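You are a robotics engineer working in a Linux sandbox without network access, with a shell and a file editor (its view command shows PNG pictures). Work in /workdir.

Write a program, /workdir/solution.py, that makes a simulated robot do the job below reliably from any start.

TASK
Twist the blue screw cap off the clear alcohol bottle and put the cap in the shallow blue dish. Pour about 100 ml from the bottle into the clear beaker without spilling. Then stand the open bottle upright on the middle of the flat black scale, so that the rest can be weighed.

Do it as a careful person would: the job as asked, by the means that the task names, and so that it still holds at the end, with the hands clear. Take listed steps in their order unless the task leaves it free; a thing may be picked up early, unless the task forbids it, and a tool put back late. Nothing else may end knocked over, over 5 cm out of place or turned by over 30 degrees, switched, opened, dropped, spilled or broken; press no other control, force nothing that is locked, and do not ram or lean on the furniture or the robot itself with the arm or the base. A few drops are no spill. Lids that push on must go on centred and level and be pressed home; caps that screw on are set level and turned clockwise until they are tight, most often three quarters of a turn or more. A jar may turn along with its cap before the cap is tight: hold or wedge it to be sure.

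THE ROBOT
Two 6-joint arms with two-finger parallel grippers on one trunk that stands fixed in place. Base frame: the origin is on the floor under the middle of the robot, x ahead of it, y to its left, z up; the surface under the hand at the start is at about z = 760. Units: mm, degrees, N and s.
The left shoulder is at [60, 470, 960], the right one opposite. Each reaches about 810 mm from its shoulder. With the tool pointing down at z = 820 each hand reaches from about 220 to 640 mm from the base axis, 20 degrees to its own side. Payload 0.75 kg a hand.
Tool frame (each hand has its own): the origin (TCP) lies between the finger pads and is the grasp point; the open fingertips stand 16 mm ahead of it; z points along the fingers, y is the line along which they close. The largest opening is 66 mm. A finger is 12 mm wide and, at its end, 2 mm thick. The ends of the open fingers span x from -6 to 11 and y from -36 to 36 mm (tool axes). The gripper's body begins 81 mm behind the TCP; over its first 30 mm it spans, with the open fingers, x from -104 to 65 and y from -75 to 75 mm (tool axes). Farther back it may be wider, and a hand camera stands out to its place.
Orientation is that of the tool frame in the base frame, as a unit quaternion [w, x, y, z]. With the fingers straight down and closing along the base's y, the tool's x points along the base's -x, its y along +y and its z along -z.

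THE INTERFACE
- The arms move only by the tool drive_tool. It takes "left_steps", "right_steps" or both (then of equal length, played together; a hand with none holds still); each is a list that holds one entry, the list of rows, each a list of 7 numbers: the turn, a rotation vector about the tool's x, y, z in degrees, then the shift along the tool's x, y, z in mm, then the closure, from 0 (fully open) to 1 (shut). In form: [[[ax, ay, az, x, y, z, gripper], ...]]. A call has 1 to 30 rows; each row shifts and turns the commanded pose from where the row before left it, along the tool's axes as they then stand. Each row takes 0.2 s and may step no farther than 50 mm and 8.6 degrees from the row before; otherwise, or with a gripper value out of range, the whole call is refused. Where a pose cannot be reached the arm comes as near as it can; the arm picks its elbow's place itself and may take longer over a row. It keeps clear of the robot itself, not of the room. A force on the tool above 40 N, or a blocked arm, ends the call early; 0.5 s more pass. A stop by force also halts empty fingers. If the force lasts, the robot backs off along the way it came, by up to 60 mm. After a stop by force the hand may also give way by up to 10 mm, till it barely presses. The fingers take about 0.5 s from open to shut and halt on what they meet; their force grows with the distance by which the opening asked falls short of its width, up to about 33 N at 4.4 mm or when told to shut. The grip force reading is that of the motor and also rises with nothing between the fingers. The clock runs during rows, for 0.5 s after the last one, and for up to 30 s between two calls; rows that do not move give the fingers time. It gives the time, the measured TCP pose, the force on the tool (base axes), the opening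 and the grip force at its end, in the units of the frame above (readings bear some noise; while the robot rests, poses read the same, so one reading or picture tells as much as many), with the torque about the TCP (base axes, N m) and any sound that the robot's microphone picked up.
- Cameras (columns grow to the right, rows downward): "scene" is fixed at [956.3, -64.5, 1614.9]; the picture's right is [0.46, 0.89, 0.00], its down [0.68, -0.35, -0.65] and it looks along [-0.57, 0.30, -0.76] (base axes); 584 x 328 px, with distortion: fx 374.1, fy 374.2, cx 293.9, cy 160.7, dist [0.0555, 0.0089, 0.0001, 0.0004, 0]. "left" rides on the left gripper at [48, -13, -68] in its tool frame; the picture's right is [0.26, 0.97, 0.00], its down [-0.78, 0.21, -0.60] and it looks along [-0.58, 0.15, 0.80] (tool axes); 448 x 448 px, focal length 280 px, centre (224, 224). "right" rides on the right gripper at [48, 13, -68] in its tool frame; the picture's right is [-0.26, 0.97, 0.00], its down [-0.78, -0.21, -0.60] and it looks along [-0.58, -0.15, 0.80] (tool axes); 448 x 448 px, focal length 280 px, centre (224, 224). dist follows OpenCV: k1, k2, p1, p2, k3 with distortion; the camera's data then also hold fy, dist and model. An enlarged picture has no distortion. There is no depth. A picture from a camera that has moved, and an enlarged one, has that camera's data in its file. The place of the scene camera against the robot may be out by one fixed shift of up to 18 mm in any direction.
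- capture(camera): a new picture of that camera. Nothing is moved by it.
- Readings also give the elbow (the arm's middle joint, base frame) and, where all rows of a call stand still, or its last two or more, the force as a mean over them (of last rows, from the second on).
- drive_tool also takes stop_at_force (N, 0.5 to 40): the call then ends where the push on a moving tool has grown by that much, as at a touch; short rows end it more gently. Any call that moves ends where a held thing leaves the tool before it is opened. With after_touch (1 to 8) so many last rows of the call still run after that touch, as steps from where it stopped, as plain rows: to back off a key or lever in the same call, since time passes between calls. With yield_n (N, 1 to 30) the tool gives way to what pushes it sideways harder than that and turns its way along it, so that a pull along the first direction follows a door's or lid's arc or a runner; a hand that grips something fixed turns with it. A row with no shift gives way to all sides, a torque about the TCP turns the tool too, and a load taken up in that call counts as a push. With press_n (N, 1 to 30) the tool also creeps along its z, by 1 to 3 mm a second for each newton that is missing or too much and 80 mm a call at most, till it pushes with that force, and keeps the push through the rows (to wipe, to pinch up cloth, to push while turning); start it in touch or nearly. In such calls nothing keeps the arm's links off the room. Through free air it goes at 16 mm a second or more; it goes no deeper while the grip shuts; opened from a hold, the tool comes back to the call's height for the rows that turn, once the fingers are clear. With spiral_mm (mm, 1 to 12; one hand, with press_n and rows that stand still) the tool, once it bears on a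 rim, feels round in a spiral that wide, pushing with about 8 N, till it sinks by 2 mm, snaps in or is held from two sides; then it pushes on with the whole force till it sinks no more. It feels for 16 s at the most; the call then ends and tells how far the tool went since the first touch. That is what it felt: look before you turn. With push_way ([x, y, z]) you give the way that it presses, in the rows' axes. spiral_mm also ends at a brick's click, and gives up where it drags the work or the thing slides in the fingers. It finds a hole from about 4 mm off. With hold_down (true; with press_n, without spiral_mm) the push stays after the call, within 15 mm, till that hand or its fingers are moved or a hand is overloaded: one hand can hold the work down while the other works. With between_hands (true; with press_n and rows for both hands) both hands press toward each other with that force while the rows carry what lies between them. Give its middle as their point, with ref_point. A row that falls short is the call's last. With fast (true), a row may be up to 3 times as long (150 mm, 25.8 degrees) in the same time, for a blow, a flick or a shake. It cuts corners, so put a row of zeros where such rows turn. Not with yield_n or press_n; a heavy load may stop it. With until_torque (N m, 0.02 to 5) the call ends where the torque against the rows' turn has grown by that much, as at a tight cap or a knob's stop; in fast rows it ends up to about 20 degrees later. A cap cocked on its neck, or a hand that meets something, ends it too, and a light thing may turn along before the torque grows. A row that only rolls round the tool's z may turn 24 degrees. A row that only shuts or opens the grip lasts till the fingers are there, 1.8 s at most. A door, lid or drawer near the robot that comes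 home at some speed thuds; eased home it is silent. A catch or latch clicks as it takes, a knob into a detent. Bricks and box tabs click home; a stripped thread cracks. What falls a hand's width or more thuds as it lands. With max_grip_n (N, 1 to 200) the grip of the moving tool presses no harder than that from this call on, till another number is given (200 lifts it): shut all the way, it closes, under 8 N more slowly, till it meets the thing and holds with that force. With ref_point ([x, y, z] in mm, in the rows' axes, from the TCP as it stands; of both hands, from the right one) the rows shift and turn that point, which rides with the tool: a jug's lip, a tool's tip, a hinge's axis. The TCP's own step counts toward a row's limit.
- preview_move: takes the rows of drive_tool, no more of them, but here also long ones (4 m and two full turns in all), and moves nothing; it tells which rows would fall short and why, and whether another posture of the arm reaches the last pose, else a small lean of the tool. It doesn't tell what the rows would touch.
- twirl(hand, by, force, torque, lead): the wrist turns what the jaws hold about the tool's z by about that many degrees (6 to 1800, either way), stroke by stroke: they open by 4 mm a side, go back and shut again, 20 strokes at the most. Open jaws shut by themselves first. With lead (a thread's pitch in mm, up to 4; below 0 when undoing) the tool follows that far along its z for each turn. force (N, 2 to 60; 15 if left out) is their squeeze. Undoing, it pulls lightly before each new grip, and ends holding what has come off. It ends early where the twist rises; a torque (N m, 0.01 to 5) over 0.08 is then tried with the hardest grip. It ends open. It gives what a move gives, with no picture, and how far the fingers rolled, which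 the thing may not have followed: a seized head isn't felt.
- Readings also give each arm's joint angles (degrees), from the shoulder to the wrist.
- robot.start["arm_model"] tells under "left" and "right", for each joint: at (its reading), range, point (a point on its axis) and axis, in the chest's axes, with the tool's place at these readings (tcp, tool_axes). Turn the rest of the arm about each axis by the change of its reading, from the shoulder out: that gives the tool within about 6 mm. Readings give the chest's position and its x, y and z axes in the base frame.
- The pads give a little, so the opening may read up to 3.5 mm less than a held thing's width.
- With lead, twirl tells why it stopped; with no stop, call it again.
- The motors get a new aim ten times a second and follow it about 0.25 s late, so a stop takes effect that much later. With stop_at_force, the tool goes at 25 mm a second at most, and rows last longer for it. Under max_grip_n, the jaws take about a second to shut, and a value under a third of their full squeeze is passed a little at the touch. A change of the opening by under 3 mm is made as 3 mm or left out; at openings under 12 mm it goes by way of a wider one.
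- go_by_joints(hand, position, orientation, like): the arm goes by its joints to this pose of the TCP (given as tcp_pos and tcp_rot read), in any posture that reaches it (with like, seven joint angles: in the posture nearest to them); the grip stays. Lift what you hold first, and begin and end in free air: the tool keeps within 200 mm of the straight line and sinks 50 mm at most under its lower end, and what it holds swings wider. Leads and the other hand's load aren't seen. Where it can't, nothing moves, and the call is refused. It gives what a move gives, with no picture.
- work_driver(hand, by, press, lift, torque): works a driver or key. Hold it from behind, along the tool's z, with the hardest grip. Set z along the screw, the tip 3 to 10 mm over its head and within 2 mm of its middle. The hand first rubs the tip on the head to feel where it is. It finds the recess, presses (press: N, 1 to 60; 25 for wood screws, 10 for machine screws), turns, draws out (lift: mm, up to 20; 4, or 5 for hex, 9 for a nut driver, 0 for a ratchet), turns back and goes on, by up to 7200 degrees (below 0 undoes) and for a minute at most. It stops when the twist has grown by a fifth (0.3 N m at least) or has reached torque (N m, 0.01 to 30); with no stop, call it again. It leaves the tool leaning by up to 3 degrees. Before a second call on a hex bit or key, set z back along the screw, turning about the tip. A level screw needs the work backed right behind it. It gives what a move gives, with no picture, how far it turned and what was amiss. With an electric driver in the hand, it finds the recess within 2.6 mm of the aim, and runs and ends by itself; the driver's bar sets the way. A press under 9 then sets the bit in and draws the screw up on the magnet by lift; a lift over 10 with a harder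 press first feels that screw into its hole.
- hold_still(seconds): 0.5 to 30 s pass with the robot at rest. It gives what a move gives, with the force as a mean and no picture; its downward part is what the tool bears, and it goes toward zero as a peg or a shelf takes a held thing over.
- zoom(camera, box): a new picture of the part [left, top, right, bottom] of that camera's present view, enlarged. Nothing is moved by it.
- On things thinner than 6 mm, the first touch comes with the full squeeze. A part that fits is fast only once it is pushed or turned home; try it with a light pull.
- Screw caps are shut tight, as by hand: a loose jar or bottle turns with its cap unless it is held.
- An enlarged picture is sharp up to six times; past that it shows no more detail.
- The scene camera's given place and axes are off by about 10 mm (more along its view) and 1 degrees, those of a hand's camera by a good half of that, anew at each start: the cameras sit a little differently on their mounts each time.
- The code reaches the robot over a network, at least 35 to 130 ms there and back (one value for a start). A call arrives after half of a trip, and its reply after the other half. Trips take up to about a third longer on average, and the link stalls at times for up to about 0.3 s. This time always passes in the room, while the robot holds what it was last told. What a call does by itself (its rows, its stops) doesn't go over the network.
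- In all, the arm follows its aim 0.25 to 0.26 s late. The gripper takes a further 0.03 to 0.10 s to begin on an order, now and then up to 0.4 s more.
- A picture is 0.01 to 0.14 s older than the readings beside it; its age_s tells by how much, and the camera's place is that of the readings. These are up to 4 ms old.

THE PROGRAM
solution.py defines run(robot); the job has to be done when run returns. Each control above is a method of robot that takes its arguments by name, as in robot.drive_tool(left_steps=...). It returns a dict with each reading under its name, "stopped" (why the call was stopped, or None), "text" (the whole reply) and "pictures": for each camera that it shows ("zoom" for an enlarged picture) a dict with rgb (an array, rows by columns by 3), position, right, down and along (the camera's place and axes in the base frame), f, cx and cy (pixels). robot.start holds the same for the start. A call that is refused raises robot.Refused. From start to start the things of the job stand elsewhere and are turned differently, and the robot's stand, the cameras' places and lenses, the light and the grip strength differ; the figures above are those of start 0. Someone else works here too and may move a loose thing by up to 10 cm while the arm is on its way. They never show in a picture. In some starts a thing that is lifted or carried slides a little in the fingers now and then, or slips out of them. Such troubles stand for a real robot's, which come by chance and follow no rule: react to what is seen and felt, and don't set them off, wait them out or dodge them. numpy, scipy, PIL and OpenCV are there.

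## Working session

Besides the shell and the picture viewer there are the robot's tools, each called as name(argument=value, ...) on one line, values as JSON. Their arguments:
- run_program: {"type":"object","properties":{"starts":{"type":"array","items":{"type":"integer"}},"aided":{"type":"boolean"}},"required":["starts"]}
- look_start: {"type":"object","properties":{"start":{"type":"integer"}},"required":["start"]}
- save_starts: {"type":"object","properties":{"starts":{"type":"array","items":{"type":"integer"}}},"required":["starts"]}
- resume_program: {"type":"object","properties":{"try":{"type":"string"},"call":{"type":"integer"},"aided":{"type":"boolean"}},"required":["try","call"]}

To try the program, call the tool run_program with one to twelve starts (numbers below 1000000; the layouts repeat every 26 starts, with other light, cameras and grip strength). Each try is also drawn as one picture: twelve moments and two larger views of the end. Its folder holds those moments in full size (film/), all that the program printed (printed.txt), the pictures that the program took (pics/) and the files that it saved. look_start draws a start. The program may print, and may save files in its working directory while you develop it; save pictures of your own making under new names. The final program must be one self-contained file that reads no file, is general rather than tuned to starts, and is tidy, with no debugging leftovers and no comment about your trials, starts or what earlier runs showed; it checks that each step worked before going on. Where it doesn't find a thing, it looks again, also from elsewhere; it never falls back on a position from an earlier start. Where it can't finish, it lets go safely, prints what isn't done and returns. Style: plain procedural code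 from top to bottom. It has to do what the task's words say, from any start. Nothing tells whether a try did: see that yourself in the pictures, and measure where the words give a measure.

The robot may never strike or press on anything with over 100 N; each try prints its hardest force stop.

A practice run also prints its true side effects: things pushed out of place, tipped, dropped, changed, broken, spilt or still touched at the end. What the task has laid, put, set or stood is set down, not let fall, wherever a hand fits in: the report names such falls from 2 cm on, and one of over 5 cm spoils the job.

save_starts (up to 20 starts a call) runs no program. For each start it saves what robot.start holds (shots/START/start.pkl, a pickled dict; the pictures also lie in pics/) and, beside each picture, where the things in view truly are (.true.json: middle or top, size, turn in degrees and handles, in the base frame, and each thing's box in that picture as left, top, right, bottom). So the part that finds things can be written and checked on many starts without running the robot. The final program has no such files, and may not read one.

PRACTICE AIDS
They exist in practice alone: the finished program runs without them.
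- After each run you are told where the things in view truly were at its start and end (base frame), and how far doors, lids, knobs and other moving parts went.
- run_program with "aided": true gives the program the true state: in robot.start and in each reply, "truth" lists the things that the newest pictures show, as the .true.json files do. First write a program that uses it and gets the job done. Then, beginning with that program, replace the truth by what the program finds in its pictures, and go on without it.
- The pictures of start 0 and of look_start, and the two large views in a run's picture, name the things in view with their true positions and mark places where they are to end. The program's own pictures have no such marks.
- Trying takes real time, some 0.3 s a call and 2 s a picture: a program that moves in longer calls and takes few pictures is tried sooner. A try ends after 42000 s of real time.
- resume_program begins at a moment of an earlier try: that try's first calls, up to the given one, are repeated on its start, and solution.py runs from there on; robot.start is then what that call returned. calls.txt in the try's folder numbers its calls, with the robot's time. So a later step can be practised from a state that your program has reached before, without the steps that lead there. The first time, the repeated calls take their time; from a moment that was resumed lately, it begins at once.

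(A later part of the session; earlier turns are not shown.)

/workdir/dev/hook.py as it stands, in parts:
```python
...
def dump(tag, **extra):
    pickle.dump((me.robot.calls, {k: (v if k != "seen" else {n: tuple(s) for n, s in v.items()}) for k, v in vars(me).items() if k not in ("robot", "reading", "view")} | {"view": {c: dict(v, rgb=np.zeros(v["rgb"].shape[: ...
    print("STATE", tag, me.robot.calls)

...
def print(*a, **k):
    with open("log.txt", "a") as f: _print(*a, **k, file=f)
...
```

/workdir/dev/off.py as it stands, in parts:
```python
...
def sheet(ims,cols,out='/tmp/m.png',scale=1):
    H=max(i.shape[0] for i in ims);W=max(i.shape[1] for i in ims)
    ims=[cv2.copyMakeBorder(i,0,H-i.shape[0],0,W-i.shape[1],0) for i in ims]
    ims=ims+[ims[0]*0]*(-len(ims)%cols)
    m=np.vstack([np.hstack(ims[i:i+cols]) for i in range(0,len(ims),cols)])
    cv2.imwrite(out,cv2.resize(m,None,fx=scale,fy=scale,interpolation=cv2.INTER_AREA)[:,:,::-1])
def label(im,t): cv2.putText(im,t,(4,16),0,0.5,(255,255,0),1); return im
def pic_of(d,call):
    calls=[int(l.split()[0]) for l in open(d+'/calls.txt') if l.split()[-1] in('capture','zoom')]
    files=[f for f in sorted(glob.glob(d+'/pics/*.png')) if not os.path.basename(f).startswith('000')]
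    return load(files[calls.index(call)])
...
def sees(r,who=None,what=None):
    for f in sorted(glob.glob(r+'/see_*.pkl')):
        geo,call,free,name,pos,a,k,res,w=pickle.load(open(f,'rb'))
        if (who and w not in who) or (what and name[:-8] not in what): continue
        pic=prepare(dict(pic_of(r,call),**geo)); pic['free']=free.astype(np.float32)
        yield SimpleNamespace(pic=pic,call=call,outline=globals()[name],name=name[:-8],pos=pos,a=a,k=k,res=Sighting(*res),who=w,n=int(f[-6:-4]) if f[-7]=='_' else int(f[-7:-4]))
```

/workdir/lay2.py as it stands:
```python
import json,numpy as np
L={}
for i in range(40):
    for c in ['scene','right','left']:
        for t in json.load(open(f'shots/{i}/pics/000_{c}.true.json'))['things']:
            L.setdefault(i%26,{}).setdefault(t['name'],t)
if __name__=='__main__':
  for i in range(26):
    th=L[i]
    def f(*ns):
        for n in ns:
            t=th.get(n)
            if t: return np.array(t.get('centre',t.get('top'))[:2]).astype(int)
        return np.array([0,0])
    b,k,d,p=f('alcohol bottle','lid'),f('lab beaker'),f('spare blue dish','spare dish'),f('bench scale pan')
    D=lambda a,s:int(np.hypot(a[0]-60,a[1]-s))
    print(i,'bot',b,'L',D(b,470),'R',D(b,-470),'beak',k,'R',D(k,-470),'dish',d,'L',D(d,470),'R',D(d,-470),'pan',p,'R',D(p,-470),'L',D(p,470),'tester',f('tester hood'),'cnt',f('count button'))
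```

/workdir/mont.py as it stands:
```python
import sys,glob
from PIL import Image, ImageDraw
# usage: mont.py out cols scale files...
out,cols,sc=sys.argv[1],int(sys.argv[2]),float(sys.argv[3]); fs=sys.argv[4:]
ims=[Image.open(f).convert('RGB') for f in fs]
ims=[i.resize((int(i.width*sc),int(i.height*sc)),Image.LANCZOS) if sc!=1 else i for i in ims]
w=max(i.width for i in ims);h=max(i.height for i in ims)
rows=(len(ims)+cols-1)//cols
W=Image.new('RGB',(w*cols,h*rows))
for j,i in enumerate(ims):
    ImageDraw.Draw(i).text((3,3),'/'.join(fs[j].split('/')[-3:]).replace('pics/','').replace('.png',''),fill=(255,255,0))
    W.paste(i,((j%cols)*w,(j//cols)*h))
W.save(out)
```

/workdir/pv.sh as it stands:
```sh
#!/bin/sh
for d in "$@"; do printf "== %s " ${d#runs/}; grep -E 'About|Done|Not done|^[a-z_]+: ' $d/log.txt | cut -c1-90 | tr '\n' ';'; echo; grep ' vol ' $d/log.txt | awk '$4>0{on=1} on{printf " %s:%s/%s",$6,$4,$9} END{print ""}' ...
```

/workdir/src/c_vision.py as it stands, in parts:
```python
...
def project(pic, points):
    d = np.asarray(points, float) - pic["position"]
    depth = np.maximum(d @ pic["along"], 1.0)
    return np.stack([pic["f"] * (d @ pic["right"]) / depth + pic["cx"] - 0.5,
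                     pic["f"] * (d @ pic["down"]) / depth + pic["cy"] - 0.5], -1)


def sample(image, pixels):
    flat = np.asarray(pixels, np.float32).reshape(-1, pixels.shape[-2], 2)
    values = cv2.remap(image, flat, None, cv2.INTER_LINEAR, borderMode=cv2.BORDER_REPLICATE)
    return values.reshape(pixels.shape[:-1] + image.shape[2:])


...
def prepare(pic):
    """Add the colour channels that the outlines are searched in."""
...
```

run_program(starts=[220,225,221,228,229,230,231,232,233,234])

```text
start 220: the program ran to its end; ended at 247 s after 221 calls; force stops 0; side effects: none; picture: runs/048_start220/film.png
truly, at the start (base frame, mm): alcohol bottle middle [405.0, 62.0, 854.0], turned 135.0 degrees; spare dish top [596.0, -80.0, 764.0], turned -90.0 degrees; lab beaker middle [576.0, -218.0, 807.0], turned -90.0 degrees; bench scale pan top [419.0, -170.0, 778.0], turned -90.0 degrees; lid middle [405.0, 62.0, 943.0], turned 135.0 degrees; count button middle [253.0, 48.0, 810.0], slid to -0.0 (shut 0.0, open 6.0); zero button middle [253.0, 8.0, 808.0], slid to -0.0 (shut 0.0, open 4.0); test button middle [430.0, 185.0, 828.0], slid to -0.0 (shut 0.0, open 4.0); bench scale tare button middle [315.0, -225.0, 779.0], slid to -0.0 (shut 0.0, open 2.0); bench scale middle [401.0, -170.0, 769.0], turned -90.0 degrees; tester hood middle [536.0, 240.0, 862.0], turned to -0.0 degrees (shut 0.0, open 100.0); lens cleaning brush middle [500.0, -325.0, 776.0], turned 2.0 degrees; grease pump middle [701.0, -180.0, 938.0], slid to -0.0 (shut 0.0, open 13.0)
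truly, at the end (base frame, mm): alcohol bottle middle [422.0, -171.0, 872.0], turned 103.0 degrees; spare dish top [595.0, -79.0, 764.0], turned -89.0 degrees; lab beaker middle [576.0, -218.0, 807.0], turned -90.0 degrees; bench scale pan top [419.0, -170.0, 778.0], turned -90.0 degrees; greased lens barrel middle [442.0, -520.0, 872.0], turned -136.0 degrees; greased lens barrel middle [487.0, -510.0, 872.0], turned 155.0 degrees; greased lens barrel middle [452.0, -564.0, 872.0], turned -128.0 degrees; greased lens barrel middle [497.0, -554.0, 872.0], turned -67.0 degrees; top blister tray middle [412.0, -596.0, 862.0], turned -77.0 degrees; greased lens barrel middle [462.0, -608.0, 872.0], turned -8.0 degrees; greased lens barrel middle [507.0, -598.0, 872.0], turned -133.0 degrees; stacked blister tray middle [412.0, -596.0, 842.0], turned -77.0 degrees; greased lens barrel middle [472.0, -652.0, 872.0], turned -137.0 degrees; greased lens barrel middle [517.0, -642.0, 872.0], turned 8.0 degrees; stacked blister tray middle [412.0, -596.0, 822.0], turned -77.0 degrees; stacked blister tray middle [412.0, -596.0, 802.0], turned -77.0 degrees
truly, parts that move: count button slides from 0 (shut) to 6 (open) mm: -0 at the start, -0 to -0 on the way, -0 at the end; zero button slides from 0 (shut) to 4 (open) mm: -0 at the start, -0 to -0 on the way, -0 at the end; test button slides from 0 (shut) to 4 (open) mm: -0 at the start, -0 to -0 on the way, -0 at the end; bench scale tare button slides from 0 (shut) to 2 (open) mm: -0 at the start, -0 to -0 on the way, -0 at the end; tester hood turns from 0 (shut) to 100 (open) degrees: -0 at the start, -0 to -0 on the way, -0 at the end; grease pump slides from 0 (shut) to 13 (open) mm: -0 at the start, -0 to -0 on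 the way, -0 at the end; alcohol pump slides from 0 (shut) to 13 (open) mm: -0 at the start, -0 to -0 on the way, -0 at the end

start 225: the program ran to its end; ended at 240 s after 216 calls; force stops 0; side effects: none; picture: runs/048_start225/film.png
truly, at the start (base frame, mm): alcohol bottle middle [335.0, 106.0, 854.0], turned 125.0 degrees; spare dish top [514.0, 113.0, 764.0], turned 135.0 degrees; lab beaker middle [529.0, -118.0, 807.0], turned -90.0 degrees; bench scale pan top [372.0, -70.0, 778.0], turned -90.0 degrees; lid middle [335.0, 106.0, 943.0], turned 125.0 degrees; count button middle [253.0, 148.0, 810.0], slid to -0.0 (shut 0.0, open 6.0); zero button middle [253.0, 108.0, 808.0], slid to -0.0 (shut 0.0, open 4.0); bench scale tare button middle [268.0, -125.0, 779.0], slid to -0.0 (shut 0.0, open 2.0); bench scale middle [354.0, -70.0, 769.0], turned -90.0 degrees; test button middle [430.0, 285.0, 828.0], slid to -0.0 (shut 0.0, open 4.0); tester hood middle [536.0, 340.0, 862.0], turned to -0.0 degrees (shut 0.0, open 100.0); tester power switch middle [430.0, 400.0, 825.0], turned to 0.0 degrees (shut 0.0, open 24.0); spare blue dish middle [514.0, 113.0, 772.0], turned 135.0 degrees; lens cleaning brush middle [500.0, -225.0, 776.0], turned 2.0 degrees; grease pump middle [701.0, -80.0, 938.0], slid to -0.0 (shut 0.0, open 13.0); greased lens barrel middle [442.0, -420.0, 872.0], turned -136.0 degrees
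truly, at the end (base frame, mm): alcohol bottle middle [373.0, -72.0, 872.0], turned 105.0 degrees; spare dish top [514.0, 113.0, 764.0], turned 135.0 degrees; lab beaker middle [529.0, -118.0, 807.0], turned -90.0 degrees; greased lens barrel middle [442.0, -420.0, 872.0], turned -136.0 degrees; top blister tray middle [412.0, -497.0, 862.0], turned -77.0 degrees; stacked blister tray middle [412.0, -497.0, 842.0], turned -77.0 degrees; stacked blister tray middle [412.0, -497.0, 822.0], turned -77.0 degrees; tester power switch middle [430.0, 400.0, 825.0], turned to 0.0 degrees (shut 0.0, open 24.0); tester hood middle [536.0, 340.0, 862.0], turned to -0.0 degrees (shut 0.0, open 100.0); stacked blister tray middle [412.0, -497.0, 802.0], turned -77.0 degrees; stacked blister tray middle [412.0, -497.0, 782.0], turned -77.0 degrees; test button middle [430.0, 285.0, 828.0], slid to -0.0 (shut 0.0, open 4.0); lens cleaning brush middle [500.0, -225.0, 776.0], turned 2.0 degrees
truly, parts that move: count button slides from 0 (shut) to 6 (open) mm: -0 at the start, -0 to -0 on the way, -0 at the end; zero button slides from 0 (shut) to 4 (open) mm: -0 at the start, -0 to -0 on the way, -0 at the end; bench scale tare button slides from 0 (shut) to 2 (open) mm: -0 at the start, -0 to -0 on the way, -0 at the end; test button slides from 0 (shut) to 4 (open) mm: -0 at the start, -0 to -0 on the way, -0 at the end; tester hood turns from 0 (shut) to 100 (open) degrees: -0 at the start, -0 to -0 on the way, -0 at the end; tester power switch turns from 0 (shut) to 24 (open) degrees: 0 at the start, 0 to 0 on the way, 0 at the end; grease pump slides from 0 (shut) to 13 (open) mm: -0 at the start, -0 to -0 on the way, -0 at the end; alcohol pump slides from 0 (shut) to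 13 (open) mm: -0 at the start, -0 to -0 on the way, -0 at the end

start 221: the program ran to its end; ended at 246 s after 222 calls; force stops 0; side effects: none; picture: runs/048_start221/film.png
truly, at the start (base frame, mm): alcohol bottle middle [493.0, 85.0, 854.0], turned -166.0 degrees; spare dish top [561.0, -49.0, 764.0], turned -90.0 degrees; lab beaker middle [581.0, -183.0, 807.0], turned -159.0 degrees; bench scale pan top [353.0, -120.0, 778.0], turned -90.0 degrees; lid middle [493.0, 85.0, 943.0], turned -166.0 degrees; count button middle [303.0, 98.0, 810.0], slid to -0.0 (shut 0.0, open 6.0); zero button middle [303.0, 58.0, 808.0], slid to -0.0 (shut 0.0, open 4.0); bench scale tare button middle [249.0, -175.0, 779.0], slid to -0.0 (shut 0.0, open 2.0); test button middle [480.0, 235.0, 828.0], slid to -0.0 (shut 0.0, open 4.0); bench scale middle [335.0, -120.0, 769.0], turned -90.0 degrees; tester power switch middle [480.0, 350.0, 825.0], turned to 0.0 degrees (shut 0.0, open 24.0); tester hood middle [586.0, 290.0, 862.0], turned to -0.0 degrees (shut 0.0, open 100.0); lens cleaning brush middle [550.0, -275.0, 776.0], turned 2.0 degrees; greased lens barrel middle [492.0, -470.0, 872.0], turned -136.0 degrees; spare blue dish middle [561.0, -49.0, 772.0], turned -90.0 degrees; greased lens barrel middle [537.0, -460.0, 872.0], turned 155.0 degrees
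truly, at the end (base frame, mm): alcohol bottle middle [355.0, -119.0, 872.0], turned 162.0 degrees; spare dish top [561.0, -49.0, 764.0], turned -90.0 degrees; lab beaker middle [581.0, -183.0, 807.0], turned -159.0 degrees; greased lens barrel middle [492.0, -470.0, 872.0], turned -136.0 degrees; greased lens barrel middle [502.0, -514.0, 872.0], turned -128.0 degrees; top blister tray middle [462.0, -546.0, 862.0], turned -77.0 degrees; greased lens barrel middle [537.0, -460.0, 872.0], turned 155.0 degrees; greased lens barrel middle [512.0, -558.0, 872.0], turned -8.0 degrees; greased lens barrel middle [547.0, -504.0, 872.0], turned -67.0 degrees; stacked blister tray middle [462.0, -546.0, 842.0], turned -77.0 degrees; greased lens barrel middle [522.0, -602.0, 872.0], turned -137.0 degrees; stacked blister tray middle [462.0, -546.0, 822.0], turned -77.0 degrees; stacked blister tray middle [462.0, -546.0, 802.0], turned -77.0 degrees; tester power switch middle [480.0, 350.0, 825.0], turned to 0.0 degrees (shut 0.0, open 24.0); stacked blister tray middle [462.0, -546.0, 782.0], turned -77.0 degrees; tester hood middle [586.0, 290.0, 862.0], turned to -0.0 degrees (shut 0.0, open 100.0)
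truly, parts that move: count button slides from 0 (shut) to 6 (open) mm: -0 at the start, -0 to -0 on the way, -0 at the end; zero button slides from 0 (shut) to 4 (open) mm: -0 at the start, -0 to -0 on the way, -0 at the end; bench scale tare button slides from 0 (shut) to 2 (open) mm: -0 at the start, -0 to -0 on the way, -0 at the end; test button slides from 0 (shut) to 4 (open) mm: -0 at the start, -0 to -0 on the way, -0 at the end; tester power switch turns from 0 (shut) to 24 (open) degrees: 0 at the start, 0 to 0 on the way, 0 at the end; tester hood turns from 0 (shut) to 100 (open) degrees: -0 at the start, -0 to -0 on the way, -0 at the end; alcohol pump slides from 0 (shut) to 13 (open) mm: -0 at the start, -0 to -0 on the way, -0 at the end; grease pump slides from 0 (shut) to 13 (open) mm: -0 at the start, -0 to -0 on the way, -0 at the end

start 228: the program ran to its end; ended at 249 s after 222 calls; force stops 0; side effects: none; picture: runs/048_start228/film.png
truly, at the start (base frame, mm): alcohol bottle middle [332.0, 96.0, 854.0], turned -71.0 degrees; spare dish top [522.0, 48.0, 764.0], turned 49.0 degrees; lab beaker middle [512.0, -98.0, 807.0], turned -100.0 degrees; bench scale pan top [310.0, -70.0, 778.0], turned -90.0 degrees; lid middle [332.0, 96.0, 943.0], turned -71.0 degrees; greased lens barrel middle [452.0, -464.0, 872.0], turned -128.0 degrees; greased lens barrel middle [442.0, -420.0, 872.0], turned -136.0 degrees; top blister tray middle [412.0, -496.0, 862.0], turned -77.0 degrees; greased lens barrel middle [462.0, -508.0, 872.0], turned -8.0 degrees; greased lens barrel middle [497.0, -454.0, 872.0], turned -67.0 degrees; greased lens barrel middle [487.0, -410.0, 872.0], turned 155.0 degrees; greased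 lens barrel middle [472.0, -552.0, 872.0], turned -137.0 degrees; greased lens barrel middle [507.0, -498.0, 872.0], turned -133.0 degrees; greased lens barrel middle [517.0, -542.0, 872.0], turned 8.0 degrees; zero button middle [253.0, 108.0, 808.0], slid to -0.0 (shut 0.0, open 4.0); test button middle [430.0, 285.0, 828.0], slid to -0.0 (shut 0.0, open 4.0)
truly, at the end (base frame, mm): alcohol bottle middle [313.0, -69.0, 872.0], turned -82.0 degrees; spare dish top [522.0, 48.0, 764.0], turned 49.0 degrees; lab beaker middle [512.0, -98.0, 807.0], turned -100.0 degrees; bench scale pan top [310.0, -70.0, 778.0], turned -90.0 degrees; greased lens barrel middle [452.0, -464.0, 872.0], turned -128.0 degrees; greased lens barrel middle [442.0, -420.0, 872.0], turned -136.0 degrees; greased lens barrel middle [462.0, -508.0, 872.0], turned -8.0 degrees; top blister tray middle [412.0, -496.0, 862.0], turned -77.0 degrees; greased lens barrel middle [497.0, -454.0, 872.0], turned -67.0 degrees; greased lens barrel middle [487.0, -410.0, 872.0], turned 155.0 degrees; tester hood middle [536.0, 340.0, 862.0], turned to -0.0 degrees (shut 0.0, open 100.0); test button middle [430.0, 285.0, 828.0], slid to -0.0 (shut 0.0, open 4.0); lens barrel middle [284.0, -672.0, 790.0], turned -150.0 degrees; lens cleaning brush middle [500.0, -225.0, 776.0], turned 2.0 degrees
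truly, parts that move: zero button slides from 0 (shut) to 4 (open) mm: -0 at the start, -0 to -0 on the way, -0 at the end; test button slides from 0 (shut) to 4 (open) mm: -0 at the start, -0 to -0 on the way, -0 at the end; tester hood turns from 0 (shut) to 100 (open) degrees: -0 at the start, -0 to -0 on the way, -0 at the end; tester power switch turns from 0 (shut) to 24 (open) degrees: 0 at the start, 0 to 0 on the way, 0 at the end; alcohol pump slides from 0 (shut) to 13 (open) mm: -0 at the start, -0 to -0 on the way, -0 at the end; bench scale tare button slides from 0 (shut) to 2 (open) mm: -0 at the start, -0 to -0 on the way, -0 at the end; count button slides from 0 (shut) to 6 (open) mm: -0 at the start, -0 to -0 on the way, -0 at the end; grease pump slides from 0 (shut) to 13 (open) mm: -0 at the start, -0 to -0 on the way, -0 at the end

start 229: the program ran to its end; ended at 252 s after 224 calls; force stops 0; side effects: none; picture: runs/048_start229/film.png
truly, at the start (base frame, mm): alcohol bottle middle [387.0, 130.0, 854.0], turned -51.0 degrees; spare dish top [558.0, 70.0, 764.0], turned -90.0 degrees; lab beaker middle [538.0, -68.0, 807.0], turned -90.0 degrees; bench scale pan top [381.0, -20.0, 778.0], turned -90.0 degrees; lid middle [387.0, 130.0, 943.0], turned -51.0 degrees; bench scale tare button middle [277.0, -75.0, 779.0], slid to -0.0 (shut 0.0, open 2.0); count button middle [253.0, 198.0, 810.0], slid to -0.0 (shut 0.0, open 6.0); zero button middle [253.0, 158.0, 808.0], slid to -0.0 (shut 0.0, open 4.0); bench scale middle [363.0, -20.0, 769.0], turned -90.0 degrees; test button middle [430.0, 335.0, 828.0], slid to -0.0 (shut 0.0, open 4.0); lens cleaning brush middle [500.0, -175.0, 776.0], turned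 2.0 degrees; tester hood middle [536.0, 390.0, 862.0], turned to -0.0 degrees (shut 0.0, open 100.0); greased lens barrel middle [442.0, -370.0, 872.0], turned -136.0 degrees; greased lens barrel middle [487.0, -360.0, 872.0], turned 155.0 degrees; spare blue dish middle [558.0, 70.0, 772.0], turned -90.0 degrees; grease pump middle [701.0, -30.0, 938.0], slid to -0.0 (shut 0.0, open 13.0)
truly, at the end (base frame, mm): alcohol bottle middle [385.0, -18.0, 872.0], turned -73.0 degrees; spare dish top [558.0, 70.0, 764.0], turned -90.0 degrees; lab beaker middle [538.0, -68.0, 807.0], turned -90.0 degrees; bench scale pan top [381.0, -20.0, 778.0], turned -90.0 degrees; greased lens barrel middle [462.0, -458.0, 872.0], turned -8.0 degrees; greased lens barrel middle [472.0, -502.0, 872.0], turned -137.0 degrees; greased lens barrel middle [452.0, -414.0, 872.0], turned -128.0 degrees; top blister tray middle [412.0, -446.0, 862.0], turned -77.0 degrees; greased lens barrel middle [507.0, -448.0, 872.0], turned -133.0 degrees; greased lens barrel middle [442.0, -370.0, 872.0], turned -136.0 degrees; greased lens barrel middle [517.0, -492.0, 872.0], turned 8.0 degrees; greased lens barrel middle [497.0, -404.0, 872.0], turned -67.0 degrees; stacked blister tray middle [412.0, -446.0, 842.0], turned -77.0 degrees; greased lens barrel middle [487.0, -360.0, 872.0], turned 155.0 degrees; stacked blister tray middle [412.0, -446.0, 822.0], turned -77.0 degrees; stacked blister tray middle [412.0, -446.0, 802.0], turned -77.0 degrees
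truly, parts that move: bench scale tare button slides from 0 (shut) to 2 (open) mm: -0 at the start, -0 to -0 on the way, -0 at the end; count button slides from 0 (shut) to 6 (open) mm: -0 at the start, -0 to -0 on the way, -0 at the end; zero button slides from 0 (shut) to 4 (open) mm: -0 at the start, -0 to -0 on the way, -0 at the end; test button slides from 0 (shut) to 4 (open) mm: -0 at the start, -0 to -0 on the way, -0 at the end; tester hood turns from 0 (shut) to 100 (open) degrees: -0 at the start, -0 to -0 on the way, -0 at the end; grease pump slides from 0 (shut) to 13 (open) mm: -0 at the start, -0 to -0 on the way, -0 at the end; alcohol pump slides from 0 (shut) to 13 (open) mm: -0 at the start, -0 to -0 on the way, -0 at the end

start 230: the program ran to its end; ended at 272 s after 196 calls; force stops 0; side effects: none; picture: runs/048_start230/film.png
truly, at the start (base frame, mm): alcohol bottle middle [386.0, 121.0, 854.0], turned 68.0 degrees; spare dish top [568.0, 20.0, 764.0], turned -90.0 degrees; lab beaker middle [548.0, -118.0, 807.0], turned -90.0 degrees; bench scale pan top [391.0, -70.0, 778.0], turned -90.0 degrees; lid middle [386.0, 121.0, 943.0], turned 68.0 degrees; bench scale tare button middle [287.0, -125.0, 779.0], slid to -0.0 (shut 0.0, open 2.0); bench scale middle [373.0, -70.0, 769.0], turned -90.0 degrees; test button middle [430.0, 285.0, 828.0], slid to -0.0 (shut 0.0, open 4.0); tester hood middle [536.0, 340.0, 862.0], turned to -0.0 degrees (shut 0.0, open 100.0); tester power switch middle [430.0, 400.0, 825.0], turned to 0.0 degrees (shut 0.0, open 24.0); lens cleaning brush middle [500.0, -225.0, 776.0], turned 2.0 degrees; greased lens barrel middle [442.0, -420.0, 872.0], turned -136.0 degrees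; spare blue dish middle [568.0, 20.0, 772.0], turned -90.0 degrees; alcohol pump middle [704.0, 80.0, 918.0], slid to -0.0 (shut 0.0, open 13.0); greased lens barrel middle [487.0, -410.0, 872.0], turned 154.0 degrees; grease pump middle [701.0, -80.0, 938.0], slid to -0.0 (shut 0.0, open 13.0)
truly, at the end (base frame, mm): alcohol bottle middle [383.0, -78.0, 872.0], turned -4.0 degrees; spare dish top [551.0, 14.0, 764.0], turned -93.0 degrees; lab beaker middle [548.0, -118.0, 807.0], turned -90.0 degrees; bench scale pan top [391.0, -70.0, 778.0], turned -90.0 degrees; greased lens barrel middle [452.0, -464.0, 872.0], turned -128.0 degrees; greased lens barrel middle [442.0, -420.0, 872.0], turned -136.0 degrees; greased lens barrel middle [462.0, -508.0, 872.0], turned -8.0 degrees; top blister tray middle [412.0, -497.0, 862.0], turned -77.0 degrees; greased lens barrel middle [497.0, -454.0, 872.0], turned -67.0 degrees; greased lens barrel middle [487.0, -410.0, 872.0], turned 154.0 degrees; greased lens barrel middle [507.0, -498.0, 872.0], turned -133.0 degrees; greased lens barrel middle [472.0, -552.0, 872.0], turned -137.0 degrees; alcohol pump middle [704.0, 80.0, 918.0], slid to -0.0 (shut 0.0, open 13.0); stacked blister tray middle [412.0, -497.0, 842.0], turned -77.0 degrees; greased lens barrel middle [517.0, -542.0, 872.0], turned 8.0 degrees; lid middle [533.0, 12.0, 772.0], turned 29.0 degrees
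truly, parts that move: bench scale tare button slides from 0 (shut) to 2 (open) mm: -0 at the start, -0 to -0 on the way, -0 at the end; test button slides from 0 (shut) to 4 (open) mm: -0 at the start, -0 to -0 on the way, -0 at the end; tester hood turns from 0 (shut) to 100 (open) degrees: -0 at the start, -0 to -0 on the way, -0 at the end; tester power switch turns from 0 (shut) to 24 (open) degrees: 0 at the start, 0 to 0 on the way, 0 at the end; alcohol pump slides from 0 (shut) to 13 (open) mm: -0 at the start, -0 to -0 on the way, -0 at the end; grease pump slides from 0 (shut) to 13 (open) mm: -0 at the start, -0 to -0 on the way, -0 at the end; count button slides from 0 (shut) to 6 (open) mm: -0 at the start, -0 to -0 on the way, -0 at the end; zero button slides from 0 (shut) to 4 (open) mm: -0 at the start, -0 to -0 on the way, -0 at the end
MISHAP place_cap 110
MISHAP pick_up_cap 131
MISHAP pick_up_cap 146
MISHAP pick_up_cap 162
MISHAP pick_up_cap 179

start 231: the program ran to its end; ended at 250 s after 227 calls; force stops 0; side effects: none; picture: runs/048_start231/film.png
truly, at the start (base frame, mm): alcohol bottle middle [403.0, 154.0, 854.0], turned -6.0 degrees; spare dish top [535.0, 70.0, 764.0], turned 115.0 degrees; lab beaker middle [504.0, -140.0, 807.0], turned 95.0 degrees; bench scale pan top [319.0, -70.0, 778.0], turned -90.0 degrees; lid middle [403.0, 154.0, 943.0], turned -6.0 degrees; count button middle [253.0, 148.0, 810.0], slid to -0.0 (shut 0.0, open 6.0); zero button middle [253.0, 108.0, 808.0], slid to -0.0 (shut 0.0, open 4.0); test button middle [430.0, 285.0, 828.0], slid to -0.0 (shut 0.0, open 4.0); bench scale tare button middle [215.0, -125.0, 779.0], slid to -0.0 (shut 0.0, open 2.0); bench scale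 middle [301.0, -70.0, 769.0], turned -90.0 degrees; tester hood middle [536.0, 340.0, 862.0], turned to -0.0 degrees (shut 0.0, open 100.0); tester power switch middle [430.0, 400.0, 825.0], turned to 0.0 degrees (shut 0.0, open 24.0); spare blue dish middle [535.0, 70.0, 772.0], turned 115.0 degrees; lens cleaning brush middle [500.0, -225.0, 776.0], turned 2.0 degrees; greased lens barrel middle [442.0, -420.0, 872.0], turned -136.0 degrees; alcohol pump middle [704.0, 80.0, 918.0], slid to -0.0 (shut 0.0, open 13.0)
truly, at the end (base frame, mm): alcohol bottle middle [322.0, -70.0, 872.0], turned -26.0 degrees; spare dish top [535.0, 70.0, 764.0], turned 115.0 degrees; lab beaker middle [504.0, -140.0, 807.0], turned 95.0 degrees; top blister tray middle [412.0, -496.0, 862.0], turned -77.0 degrees; tester power switch middle [430.0, 400.0, 825.0], turned to 0.0 degrees (shut 0.0, open 24.0); tester hood middle [536.0, 340.0, 862.0], turned to -0.0 degrees (shut 0.0, open 100.0); test button middle [430.0, 285.0, 828.0], slid to -0.0 (shut 0.0, open 4.0); lens cleaning brush middle [500.0, -225.0, 776.0], turned 2.0 degrees
truly, parts that move: count button slides from 0 (shut) to 6 (open) mm: -0 at the start, -0 to -0 on the way, -0 at the end; zero button slides from 0 (shut) to 4 (open) mm: -0 at the start, -0 to -0 on the way, -0 at the end; test button slides from 0 (shut) to 4 (open) mm: -0 at the start, -0 to -0 on the way, -0 at the end; bench scale tare button slides from 0 (shut) to 2 (open) mm: -0 at the start, -0 to -0 on the way, -0 at the end; tester hood turns from 0 (shut) to 100 (open) degrees: -0 at the start, -0 to -0 on the way, -0 at the end; tester power switch turns from 0 (shut) to 24 (open) degrees: 0 at the start, 0 to 0 on the way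, 0 at the end; alcohol pump slides from 0 (shut) to 13 (open) mm: -0 at the start, -0 to -0 on the way, -0 at the end; grease pump slides from 0 (shut) to 13 (open) mm: -0 at the start, -0 to -0 on the way, -0 at the end

start 232: the program ran to its end; ended at 247 s after 220 calls; force stops 0; side effects: none; picture: runs/048_start232/film.png
truly, at the start (base frame, mm): alcohol bottle middle [379.0, 171.0, 854.0], turned -24.0 degrees; spare dish top [564.0, 49.0, 764.0], turned -21.0 degrees; lab beaker middle [548.0, -128.0, 807.0], turned 164.0 degrees; bench scale pan top [362.0, -70.0, 778.0], turned -90.0 degrees; lid middle [379.0, 171.0, 943.0], turned -24.0 degrees; count button middle [303.0, 148.0, 810.0], slid to -0.0 (shut 0.0, open 6.0); test button middle [480.0, 285.0, 828.0], slid to -0.0 (shut 0.0, open 4.0); zero button middle [303.0, 108.0, 808.0], slid to -0.0 (shut 0.0, open 4.0); bench scale tare button middle [258.0, -125.0, 779.0], slid to -0.0 (shut 0.0, open 2.0); bench scale middle [344.0, -70.0, 769.0], turned -90.0 degrees; tester power switch middle [480.0, 400.0, 825.0], turned to 0.0 degrees (shut 0.0, open 24.0); tester hood middle [586.0, 340.0, 862.0], turned to -0.0 degrees (shut 0.0, open 100.0); spare blue dish middle [564.0, 49.0, 772.0], turned -21.0 degrees; lens cleaning brush middle [550.0, -225.0, 776.0], turned 2.0 degrees; greased lens barrel middle [492.0, -420.0, 872.0], turned -136.0 degrees
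truly, at the end (base frame, mm): alcohol bottle middle [365.0, -70.0, 872.0], turned -53.0 degrees; spare dish top [564.0, 49.0, 764.0], turned -21.0 degrees; lab beaker middle [548.0, -128.0, 807.0], turned 164.0 degrees; top blister tray middle [462.0, -497.0, 862.0], turned -77.0 degrees; tester power switch middle [480.0, 400.0, 825.0], turned to 0.0 degrees (shut 0.0, open 24.0); tester hood middle [586.0, 340.0, 862.0], turned to -0.0 degrees (shut 0.0, open 100.0); test button middle [480.0, 285.0, 828.0], slid to -0.0 (shut 0.0, open 4.0)
truly, parts that move: count button slides from 0 (shut) to 6 (open) mm: -0 at the start, -0 to -0 on the way, -0 at the end; test button slides from 0 (shut) to 4 (open) mm: -0 at the start, -0 to -0 on the way, -0 at the end; zero button slides from 0 (shut) to 4 (open) mm: -0 at the start, -0 to -0 on the way, -0 at the end; bench scale tare button slides from 0 (shut) to 2 (open) mm: -0 at the start, -0 to -0 on the way, -0 at the end; tester power switch turns from 0 (shut) to 24 (open) degrees: 0 at the start, 0 to 0 on the way, 0 at the end; tester hood turns from 0 (shut) to 100 (open) degrees: -0 at the start, -0 to -0 on the way, -0 at the end; alcohol pump slides from 0 (shut) to 13 (open) mm: -0 at the start, -0 to -0 on the way, -0 at the end; grease pump slides from 0 (shut) to 13 (open) mm: -0 at the start, -0 to -0 on the way, -0 at the end

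start 233: the program ran to its end; ended at 248 s after 222 calls; force stops 0; side effects: none; picture: runs/048_start233/film.png
truly, at the start (base frame, mm): alcohol bottle middle [371.0, 143.0, 854.0], turned -43.0 degrees; spare dish top [601.0, 70.0, 764.0], turned -90.0 degrees; lab beaker middle [581.0, -68.0, 807.0], turned -90.0 degrees; bench scale pan top [424.0, -20.0, 778.0], turned -90.0 degrees; lid middle [371.0, 143.0, 943.0], turned -43.0 degrees; count button middle [253.0, 198.0, 810.0], slid to -0.0 (shut 0.0, open 6.0); zero button middle [253.0, 158.0, 808.0], slid to -0.0 (shut 0.0, open 4.0); bench scale tare button middle [320.0, -75.0, 779.0], slid to -0.0 (shut 0.0, open 2.0); test button middle [430.0, 335.0, 828.0], slid to -0.0 (shut 0.0, open 4.0); bench scale middle [406.0, -20.0, 769.0], turned -90.0 degrees; tester hood middle [536.0, 390.0, 862.0], turned to -0.0 degrees (shut 0.0, open 100.0); tester power switch middle [430.0, 450.0, 825.0], turned to 0.0 degrees (shut 0.0, open 24.0); lens cleaning brush middle [500.0, -175.0, 776.0], turned 2.0 degrees; alcohol pump middle [704.0, 130.0, 918.0], slid to -0.0 (shut 0.0, open 13.0); spare blue dish middle [601.0, 70.0, 772.0], turned -90.0 degrees; top blister tray middle [412.0, -446.0, 862.0], turned -77.0 degrees
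truly, at the end (base frame, mm): alcohol bottle middle [428.0, -20.0, 872.0], turned -73.0 degrees; spare dish top [601.0, 70.0, 764.0], turned -90.0 degrees; lab beaker middle [581.0, -68.0, 807.0], turned -90.0 degrees; top blister tray middle [412.0, -446.0, 862.0], turned -77.0 degrees; tester power switch middle [430.0, 450.0, 825.0], turned to 0.0 degrees (shut 0.0, open 24.0); tester hood middle [536.0, 390.0, 862.0], turned to -0.0 degrees (shut 0.0, open 100.0); test button middle [430.0, 335.0, 828.0], slid to -0.0 (shut 0.0, open 4.0); count button middle [253.0, 198.0, 810.0], slid to -0.0 (shut 0.0, open 6.0)
truly, parts that move: count button slides from 0 (shut) to 6 (open) mm: -0 at the start, -0 to -0 on the way, -0 at the end; zero button slides from 0 (shut) to 4 (open) mm: -0 at the start, -0 to -0 on the way, -0 at the end; bench scale tare button slides from 0 (shut) to 2 (open) mm: -0 at the start, -0 to -0 on the way, -0 at the end; test button slides from 0 (shut) to 4 (open) mm: -0 at the start, -0 to -0 on the way, -0 at the end; tester hood turns from 0 (shut) to 100 (open) degrees: -0 at the start, -0 to -0 on the way, -0 at the end; tester power switch turns from 0 (shut) to 24 (open) degrees: 0 at the start, 0 to 0 on the way, 0 at the end; alcohol pump slides from 0 (shut) to 13 (open) mm: -0 at the start, -0 to -0 on the way, -0 at the end; grease pump slides from 0 (shut) to 13 (open) mm: -0 at the start, -0 to -0 on the way, -0 at the end

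start 234: the program ran to its end; ended at 259 s after 214 calls; force stops 0; side effects: none; picture: runs/048_start234/film.png
truly, at the start (base frame, mm): alcohol bottle middle [525.0, 174.0, 854.0], turned -119.0 degrees; spare dish top [569.0, 20.0, 764.0], turned -90.0 degrees; lab beaker middle [549.0, -118.0, 807.0], turned -90.0 degrees; bench scale pan top [392.0, -70.0, 778.0], turned -90.0 degrees; lid middle [525.0, 174.0, 943.0], turned -119.0 degrees; bench scale tare button middle [288.0, -125.0, 779.0], slid to -0.0 (shut 0.0, open 2.0); bench scale middle [374.0, -70.0, 769.0], turned -90.0 degrees; count button middle [253.0, 148.0, 810.0], slid to -0.0 (shut 0.0, open 6.0); zero button middle [253.0, 108.0, 808.0], slid to -0.0 (shut 0.0, open 4.0); test button middle [430.0, 285.0, 828.0], slid to -0.0 (shut 0.0, open 4.0); tester hood middle [536.0, 340.0, 862.0], turned to -0.0 degrees (shut 0.0, open 100.0); lens cleaning brush middle [500.0, -225.0, 776.0], turned 2.0 degrees; tester power switch middle [430.0, 400.0, 825.0], turned to 0.0 degrees (shut 0.0, open 24.0); spare blue dish middle [569.0, 20.0, 772.0], turned -90.0 degrees; grease pump middle [701.0, -80.0, 938.0], slid to -0.0 (shut 0.0, open 13.0); alcohol pump middle [704.0, 80.0, 918.0], slid to -0.0 (shut 0.0, open 13.0)
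truly, at the end (base frame, mm): alcohol bottle middle [394.0, -69.0, 872.0], turned -156.0 degrees; spare dish top [569.0, 20.0, 764.0], turned -90.0 degrees; lab beaker middle [549.0, -118.0, 807.0], turned -90.0 degrees; tester power switch middle [430.0, 400.0, 825.0], turned to 0.0 degrees (shut 0.0, open 24.0); tester hood middle [536.0, 340.0, 862.0], turned to -0.0 degrees (shut 0.0, open 100.0); test button middle [430.0, 285.0, 828.0], slid to -0.0 (shut 0.0, open 4.0); lens cleaning brush middle [500.0, -225.0, 776.0], turned 2.0 degrees
truly, parts that move: bench scale tare button slides from 0 (shut) to 2 (open) mm: -0 at the start, -0 to -0 on the way, -0 at the end; count button slides from 0 (shut) to 6 (open) mm: -0 at the start, -0 to -0 on the way, -0 at the end; zero button slides from 0 (shut) to 4 (open) mm: -0 at the start, -0 to -0 on the way, -0 at the end; test button slides from 0 (shut) to 4 (open) mm: -0 at the start, -0 to -0 on the way, -0 at the end; tester hood turns from 0 (shut) to 100 (open) degrees: -0 at the start, -0 to -0 on the way, -0 at the end; tester power switch turns from 0 (shut) to 24 (open) degrees: 0 at the start, 0 to 0 on the way, 0 at the end; grease pump slides from 0 (shut) to 13 (open) mm: -0 at the start, -0 to -0 on the way, -0 at the end; alcohol pump slides from 0 (shut) to 13 (open) mm: -0 at the start, -0 to -0 on the way, -0 at the end
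```

```bash
cd /workdir; ./pv.sh runs/048_start*; python3 mont.py /tmp/disp.png 9 0.35 runs/048_start*/display.jpg; sed -n '/STEP place_cap/,$p' runs/048_start230/log.txt | cut -c1-150 | head -48
```

```text
== 048_start220 About 97 ml are in the beaker.;Done.;
 73.2:31/0 73.7:0/40 74.4:43/49 75.2:40/56 76.1:54/57 76.8:65/65 77.6:71/74 78.3:94/83 78.9:91/94 48.0:97/-1 48.0:97/-1 48.0:96/-1
== 048_start221 About 107 ml are in the beaker.;Done.;
 75.6:30/0 76.0:43/39 76.7:58/50 77.4:71/63 78.3:69/75 79.0:75/83 79.8:85/89 80.1:97/95 48.0:107/-1 48.0:102/-1 48.0:107/-1
== 048_start225 About 98 ml are in the beaker.;Done.;
 73.2:34/0 73.6:29/43 74.5:44/44 75.2:0/54 76.0:0/63 76.8:67/72 77.6:0/80 78.4:78/89 78.9:94/95 48.0:98/-1 48.0:99/-1 48.0:98/-1
== 048_start228 About 103 ml are in the beaker.;Done.;
 74.4:36/0 74.8:50/46 75.6:49/55 76.4:55/63 77.2:66/70 78.0:73/78 78.7:88/86 79.2:101/95 48.0:102/-1 48.0:103/-1 48.0:103/-1
== 048_start229 About 101 ml are in the beaker.;Done.;
 76.9:51/0 77.4:0/60 78.1:51/70 79.0:71/65 79.7:82/75 80.5:89/89 80.8:102/96 48.0:101/-1 48.0:101/-1 48.0:101/-1
== 048_start230 place_cap: the cap is not in the dish;pick_up_cap: the loose_cap is no longer where it was seen;pick_up_cap: the loose_cap is no longer where it was seen;pick_up_cap: the loose_cap is no longer where it was seen;pick_up_cap: the loose_cap is no longer where it was seen;Not done: put the cap in the dish; pour 100 ml into the beaker; stand the bottle on the sc;

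== 048_start231 About 102 ml are in the beaker.;Done.;
 78.0:25/0 78.6:25/36 79.5:39/38 80.3:0/48 81.1:52/57 81.9:64/65 82.6:75/74 83.4:80/83 84.1:95/92 48.0:103/-1 48.0:102/-1 48.0:102/-1
== 048_start232 About 97 ml are in the beaker.;Done.;
 72.1:19/0 72.8:26/28 73.5:33/37 74.4:41/45 75.2:44/53 76.0:0/59 76.8:65/68 77.5:68/76 78.3:78/83 79.1:84/91 79.3:95/97 48.0:98/-1 48.0:97/-1 48.0:97/-1
== 048_start233 About 94 ml are in the beaker.;Done.;
 75.6:37/0 76.0:0/45 76.7:51/55 77.6:0/62 78.3:0/71 79.1:67/80 79.8:85/84 80.5:88/93 48.0:94/-1 48.0:93/-1 48.0:94/-1
== 048_start234 About 95 ml are in the beaker.;Done.;
 68.7:21/0 69.6:0/32 70.5:35/35 71.4:40/45 72.2:44/55 73.1:52/61 74.0:60/69 74.9:75/77 75.8:80/86 76.5:95/95 48.0:95/-1 48.0:95/-1 48.0:100/-1
STEP place_cap
STATE 093_place_cap 93
#94 jump look_from_above t=134 l [ 452  104 1047] miss=[  2  -2 -20] 2.5 F=[ 14 -13   7] w=32.0 
#95 see 27 find dish m=1.00 pos=[557   2 772] d=[ 4.2 -1.7 -8. ] lean=[1.6 3.7]
#96 go place_cap t=136 l [478  79 954] miss=[0 0 1] 0.3 F=[-2  1 -2] w=32.0 
#97 see 28 place_cap dish m=1.00 pos=[564  15 770] d=[ 7.5 12.8 -2.3] lean=[1.2 3.5]
#98 go place_cap t=139 l [516  55 870] miss=[ 1  0 -1] 0.4 F=[-8  9 -1] w=32.0 
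#99 see 29 place_cap dish m=1.00 pos=[567  20 768] d=[ 3.   5.8 -1.5] lean=[1.1 3.2]
#100 go place_cap t=141 l [536  40 823] miss=[-1 -1 -1] 0.5 F=[-9  9  0] w=32.0 
#101 see 30 place_cap dish m=0.88 pos=[569  22 767] d=[ 1.9  1.9 -1.3] lean=[1.2 3. ]
#102 go place_cap t=143 l [548  32 797] miss=[-1  0 -1] 0.4 F=[ 2 -1  0] w=32.0 
#103 grip0.25 place_cap t=144 l [548  33 797] miss=[0 0 0] 0.0 F=[-3  3  0] w=49.6 
#104 go place_cap t=146 l [546  34 806] miss=[ -1   0 -10] 0.6 F=[ 15 -14  -3] w=49.6 
#105 go place_cap t=148 l [545  35 815] miss=[-1  1  0] 0.4 F=[ 2 -1  0] w=49.6 
#106 go raise_left t=151 l [ 472  103 1044] miss=[ 1 -1  4] 0.9 F=[ 3 -2  0] w=49.6 
#107 grip0 place_cap t=152 l [ 472  103 1044] miss=[0 0 0] 0.0 F=[-2  3 -3] w=65.6 
#108 jump look_from_above t=153 l [ 442  112 1049] miss=[-2  0 -7] 0.9 F=[-17  12  -8] w=65.6 
#109 see 31 find dish m=1.00 pos=[555   0 772] d=[-1.8 -2.4 -0.4] lean=[1.6 4. ]
place_cap: the cap is not in the dish
MISHAP
STEP back_off
STATE 110_back_off 110
#111 go back_off t=155 l [ 442  110 1049] miss=[ 0 -1  0] 0.5 F=[ 7 -6  2] w=65.6 
#112 go back_off t=156 r [414 -56 933] miss=[ 0  0 -1] 0.4 F=[ -2  -2 -12] w=58.4 
#113 grip0 back_off t=157 l [ 442  111 1049] miss=[0 0 0] 0.0 F=[ 4 -4  0] w=65.6 
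#114 go raise_left t=159 l [ 436  129 1114] miss=[0 2 5] 1.0 F=[14 -9 11] w=65.6 
#115 jump back_off t=160 r [415 -56 934] miss=[ -2  -3 -29] 3.7 F=[ -1   0 -10] w=58.4 
STEP pick_up_cap
STATE 115_pick_up_cap 115
#116 go pick_up_cap t=165 r [ 420 -236 1024] miss=[ 0 -1  6] 0.9 F=[  4   2 -11] w=58.4 
#117 see 32 find loose_cap m=0.92 pos=[548  36 768] d=[-22.4  35.8   8. ] lean=[0. 0.]
#123 jump look_from_above t=169 l [ 414  154 1038] miss=[  2  -3 -18] 2.6 F=[ 14 -13   5] w=65.6 
#124 see 33 find loose_cap m=0.85 pos=[546  -4 771] d=[  3.6 -41.7  11.2] lean=[1.8 5.4]
#125 go close_in t=172 l [523  22 830] miss=[-1 -1  2] 0.3 F=[ 4 -3 -2] w=65.6 
#126 see 34 close_in loose_cap m=0.90 pos=[558  23 770] d=[12.2 26.9 -1. ] lean=[1.8 5.4]
#127 go close_in t=174 l [550  37 806] miss=[ 1  1 -1] 0.1 F=[-6  4 -2] w=65.6 
#128 see 35 close_in loose_cap m=0.72 pos=[557  25 773] d=[-0.7  2.6  2.4] lean=[1.8 5.4]
#129 go close_in t=176 l [560  28 794] miss=[2 1 1] 0.6 F=[ 2 -1 -2] w=65.6 
#130 go close_in t=177 l [558  26 794] miss=[ 0 -1  1] 0.2 F=[ 3 -3 -3] w=65.6 
#131 see 36 close_in loose_cap m=0.43 pos=[555  23 774] d=[-2.5 -2.1  1.1] lean=[1.8 5.4]
pick_up_cap: the loose_cap is no longer where it was seen
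MISHAP
STEP back_off
STATE 131_back_off 131
#132 go back_off t=179 l [558  27 794] miss=[0 0 0] 0.2 F=[ 2 -1 -1] w=65.6 
#133 go back_off t=180 r [ 419 -235 1025] miss=[0 0 1] 0.2 F=[ 5  2 -9] w=58.4 
#134 grip0 back_off t=181 l [558  27 794] miss=[0 0 0] 0.0 F=[ 3 -1 -2] w=65.6 
#135 go raise_left t=185 l [ 474  110 1043] miss=[0 3 3] 0.2 F=[-5  4 -4] w=65.6 
```

View /tmp/disp.png

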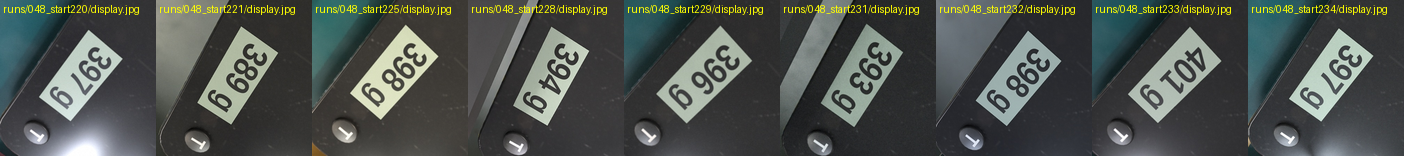

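```bash
cd /workdir; cat > dev/capchk.py <<'E'
exec(open('/workdir/dev/off.py').read())
import re
out=[]
for r in sorted(glob.glob('runs/04[1-8]_start*')):
    if not os.path.exists(r+'/log.txt'): continue
    L_=open(r+'/log.txt').read()
    if 'STEP place_cap' not in L_: continue
    S=list(sees(r,what=('dish',)))
    P=[s for s in S if s.who=='place_cap']
    if not P: continue
    F=[s for s in S if s.call>P[-1].call]
    if not F: continue
    s=F[0]; corr=s.pic['position']-np.array(pic_of(r,s.call)['position'])
    try: p=pic_of(r,s.call+1)
    except ValueError: continue
    p['position']=np.array(p['position'])+corr; p=prepare(p); dish=s.res
    grid = np.array([[x, y, 12] for x in range(-50, 51, 2) for y in range(-50, 51, 2) if np.hypot(x, y) < 50])
    navy = sample(p["navy"], project(p, grid @ dish.rot.T + dish.pos)[None])
    out.append((np.mean(navy > np.median(navy) + 14),r,np.percentile(navy,[10,50,90,95,98]).round(),{k:p[k] for k in ('rgb','position','right','down','along','f','cx','cy')},tuple(dish)))
out.sort(key=lambda o:o[0]); pickle.dump(out,open('/tmp/capchk.pkl','wb'))
for o in out[:10]+out[-2:]: print(round(o[0],3),o[1],o[2])
print(len(out)); sheet([label(o[3]['rgb'].copy(),f"{o[1][5:]} {o[0]:.3f}") for o in out[:6]+out[-2:]],4,scale=0.7)
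E
python3 dev/capchk.py; python3 mont.py /tmp/m2.png 4 0.8 runs/048_start230/fit_3[3-6]_loose_cap.jpg
```

```text
0.036 runs/048_start230 [ 3. 22. 28. 30. 45.]
0.047 runs/048_start228 [ 5. 16. 28. 29. 40.]
0.048 runs/043_start201 [ 0. 15. 22. 27. 41.]
0.049 runs/044_start201 [ 1. 16. 25. 28. 41.]
0.082 runs/044_start203 [ 7. 19. 32. 36. 44.]
0.134 runs/043_start204 [17. 19. 35. 36. 37.]
0.134 runs/047_start227 [13. 15. 32. 35. 37.]
0.135 runs/047_start224 [15. 16. 32. 32. 34.]
0.137 runs/044_start204 [17. 19. 35. 36. 37.]
0.138 runs/041_start114 [10. 11. 27. 27. 30.]
0.155 runs/048_start220 [18. 20. 36. 37. 41.]
0.158 runs/042_start123 [18. 19. 36. 37. 41.]
65
```

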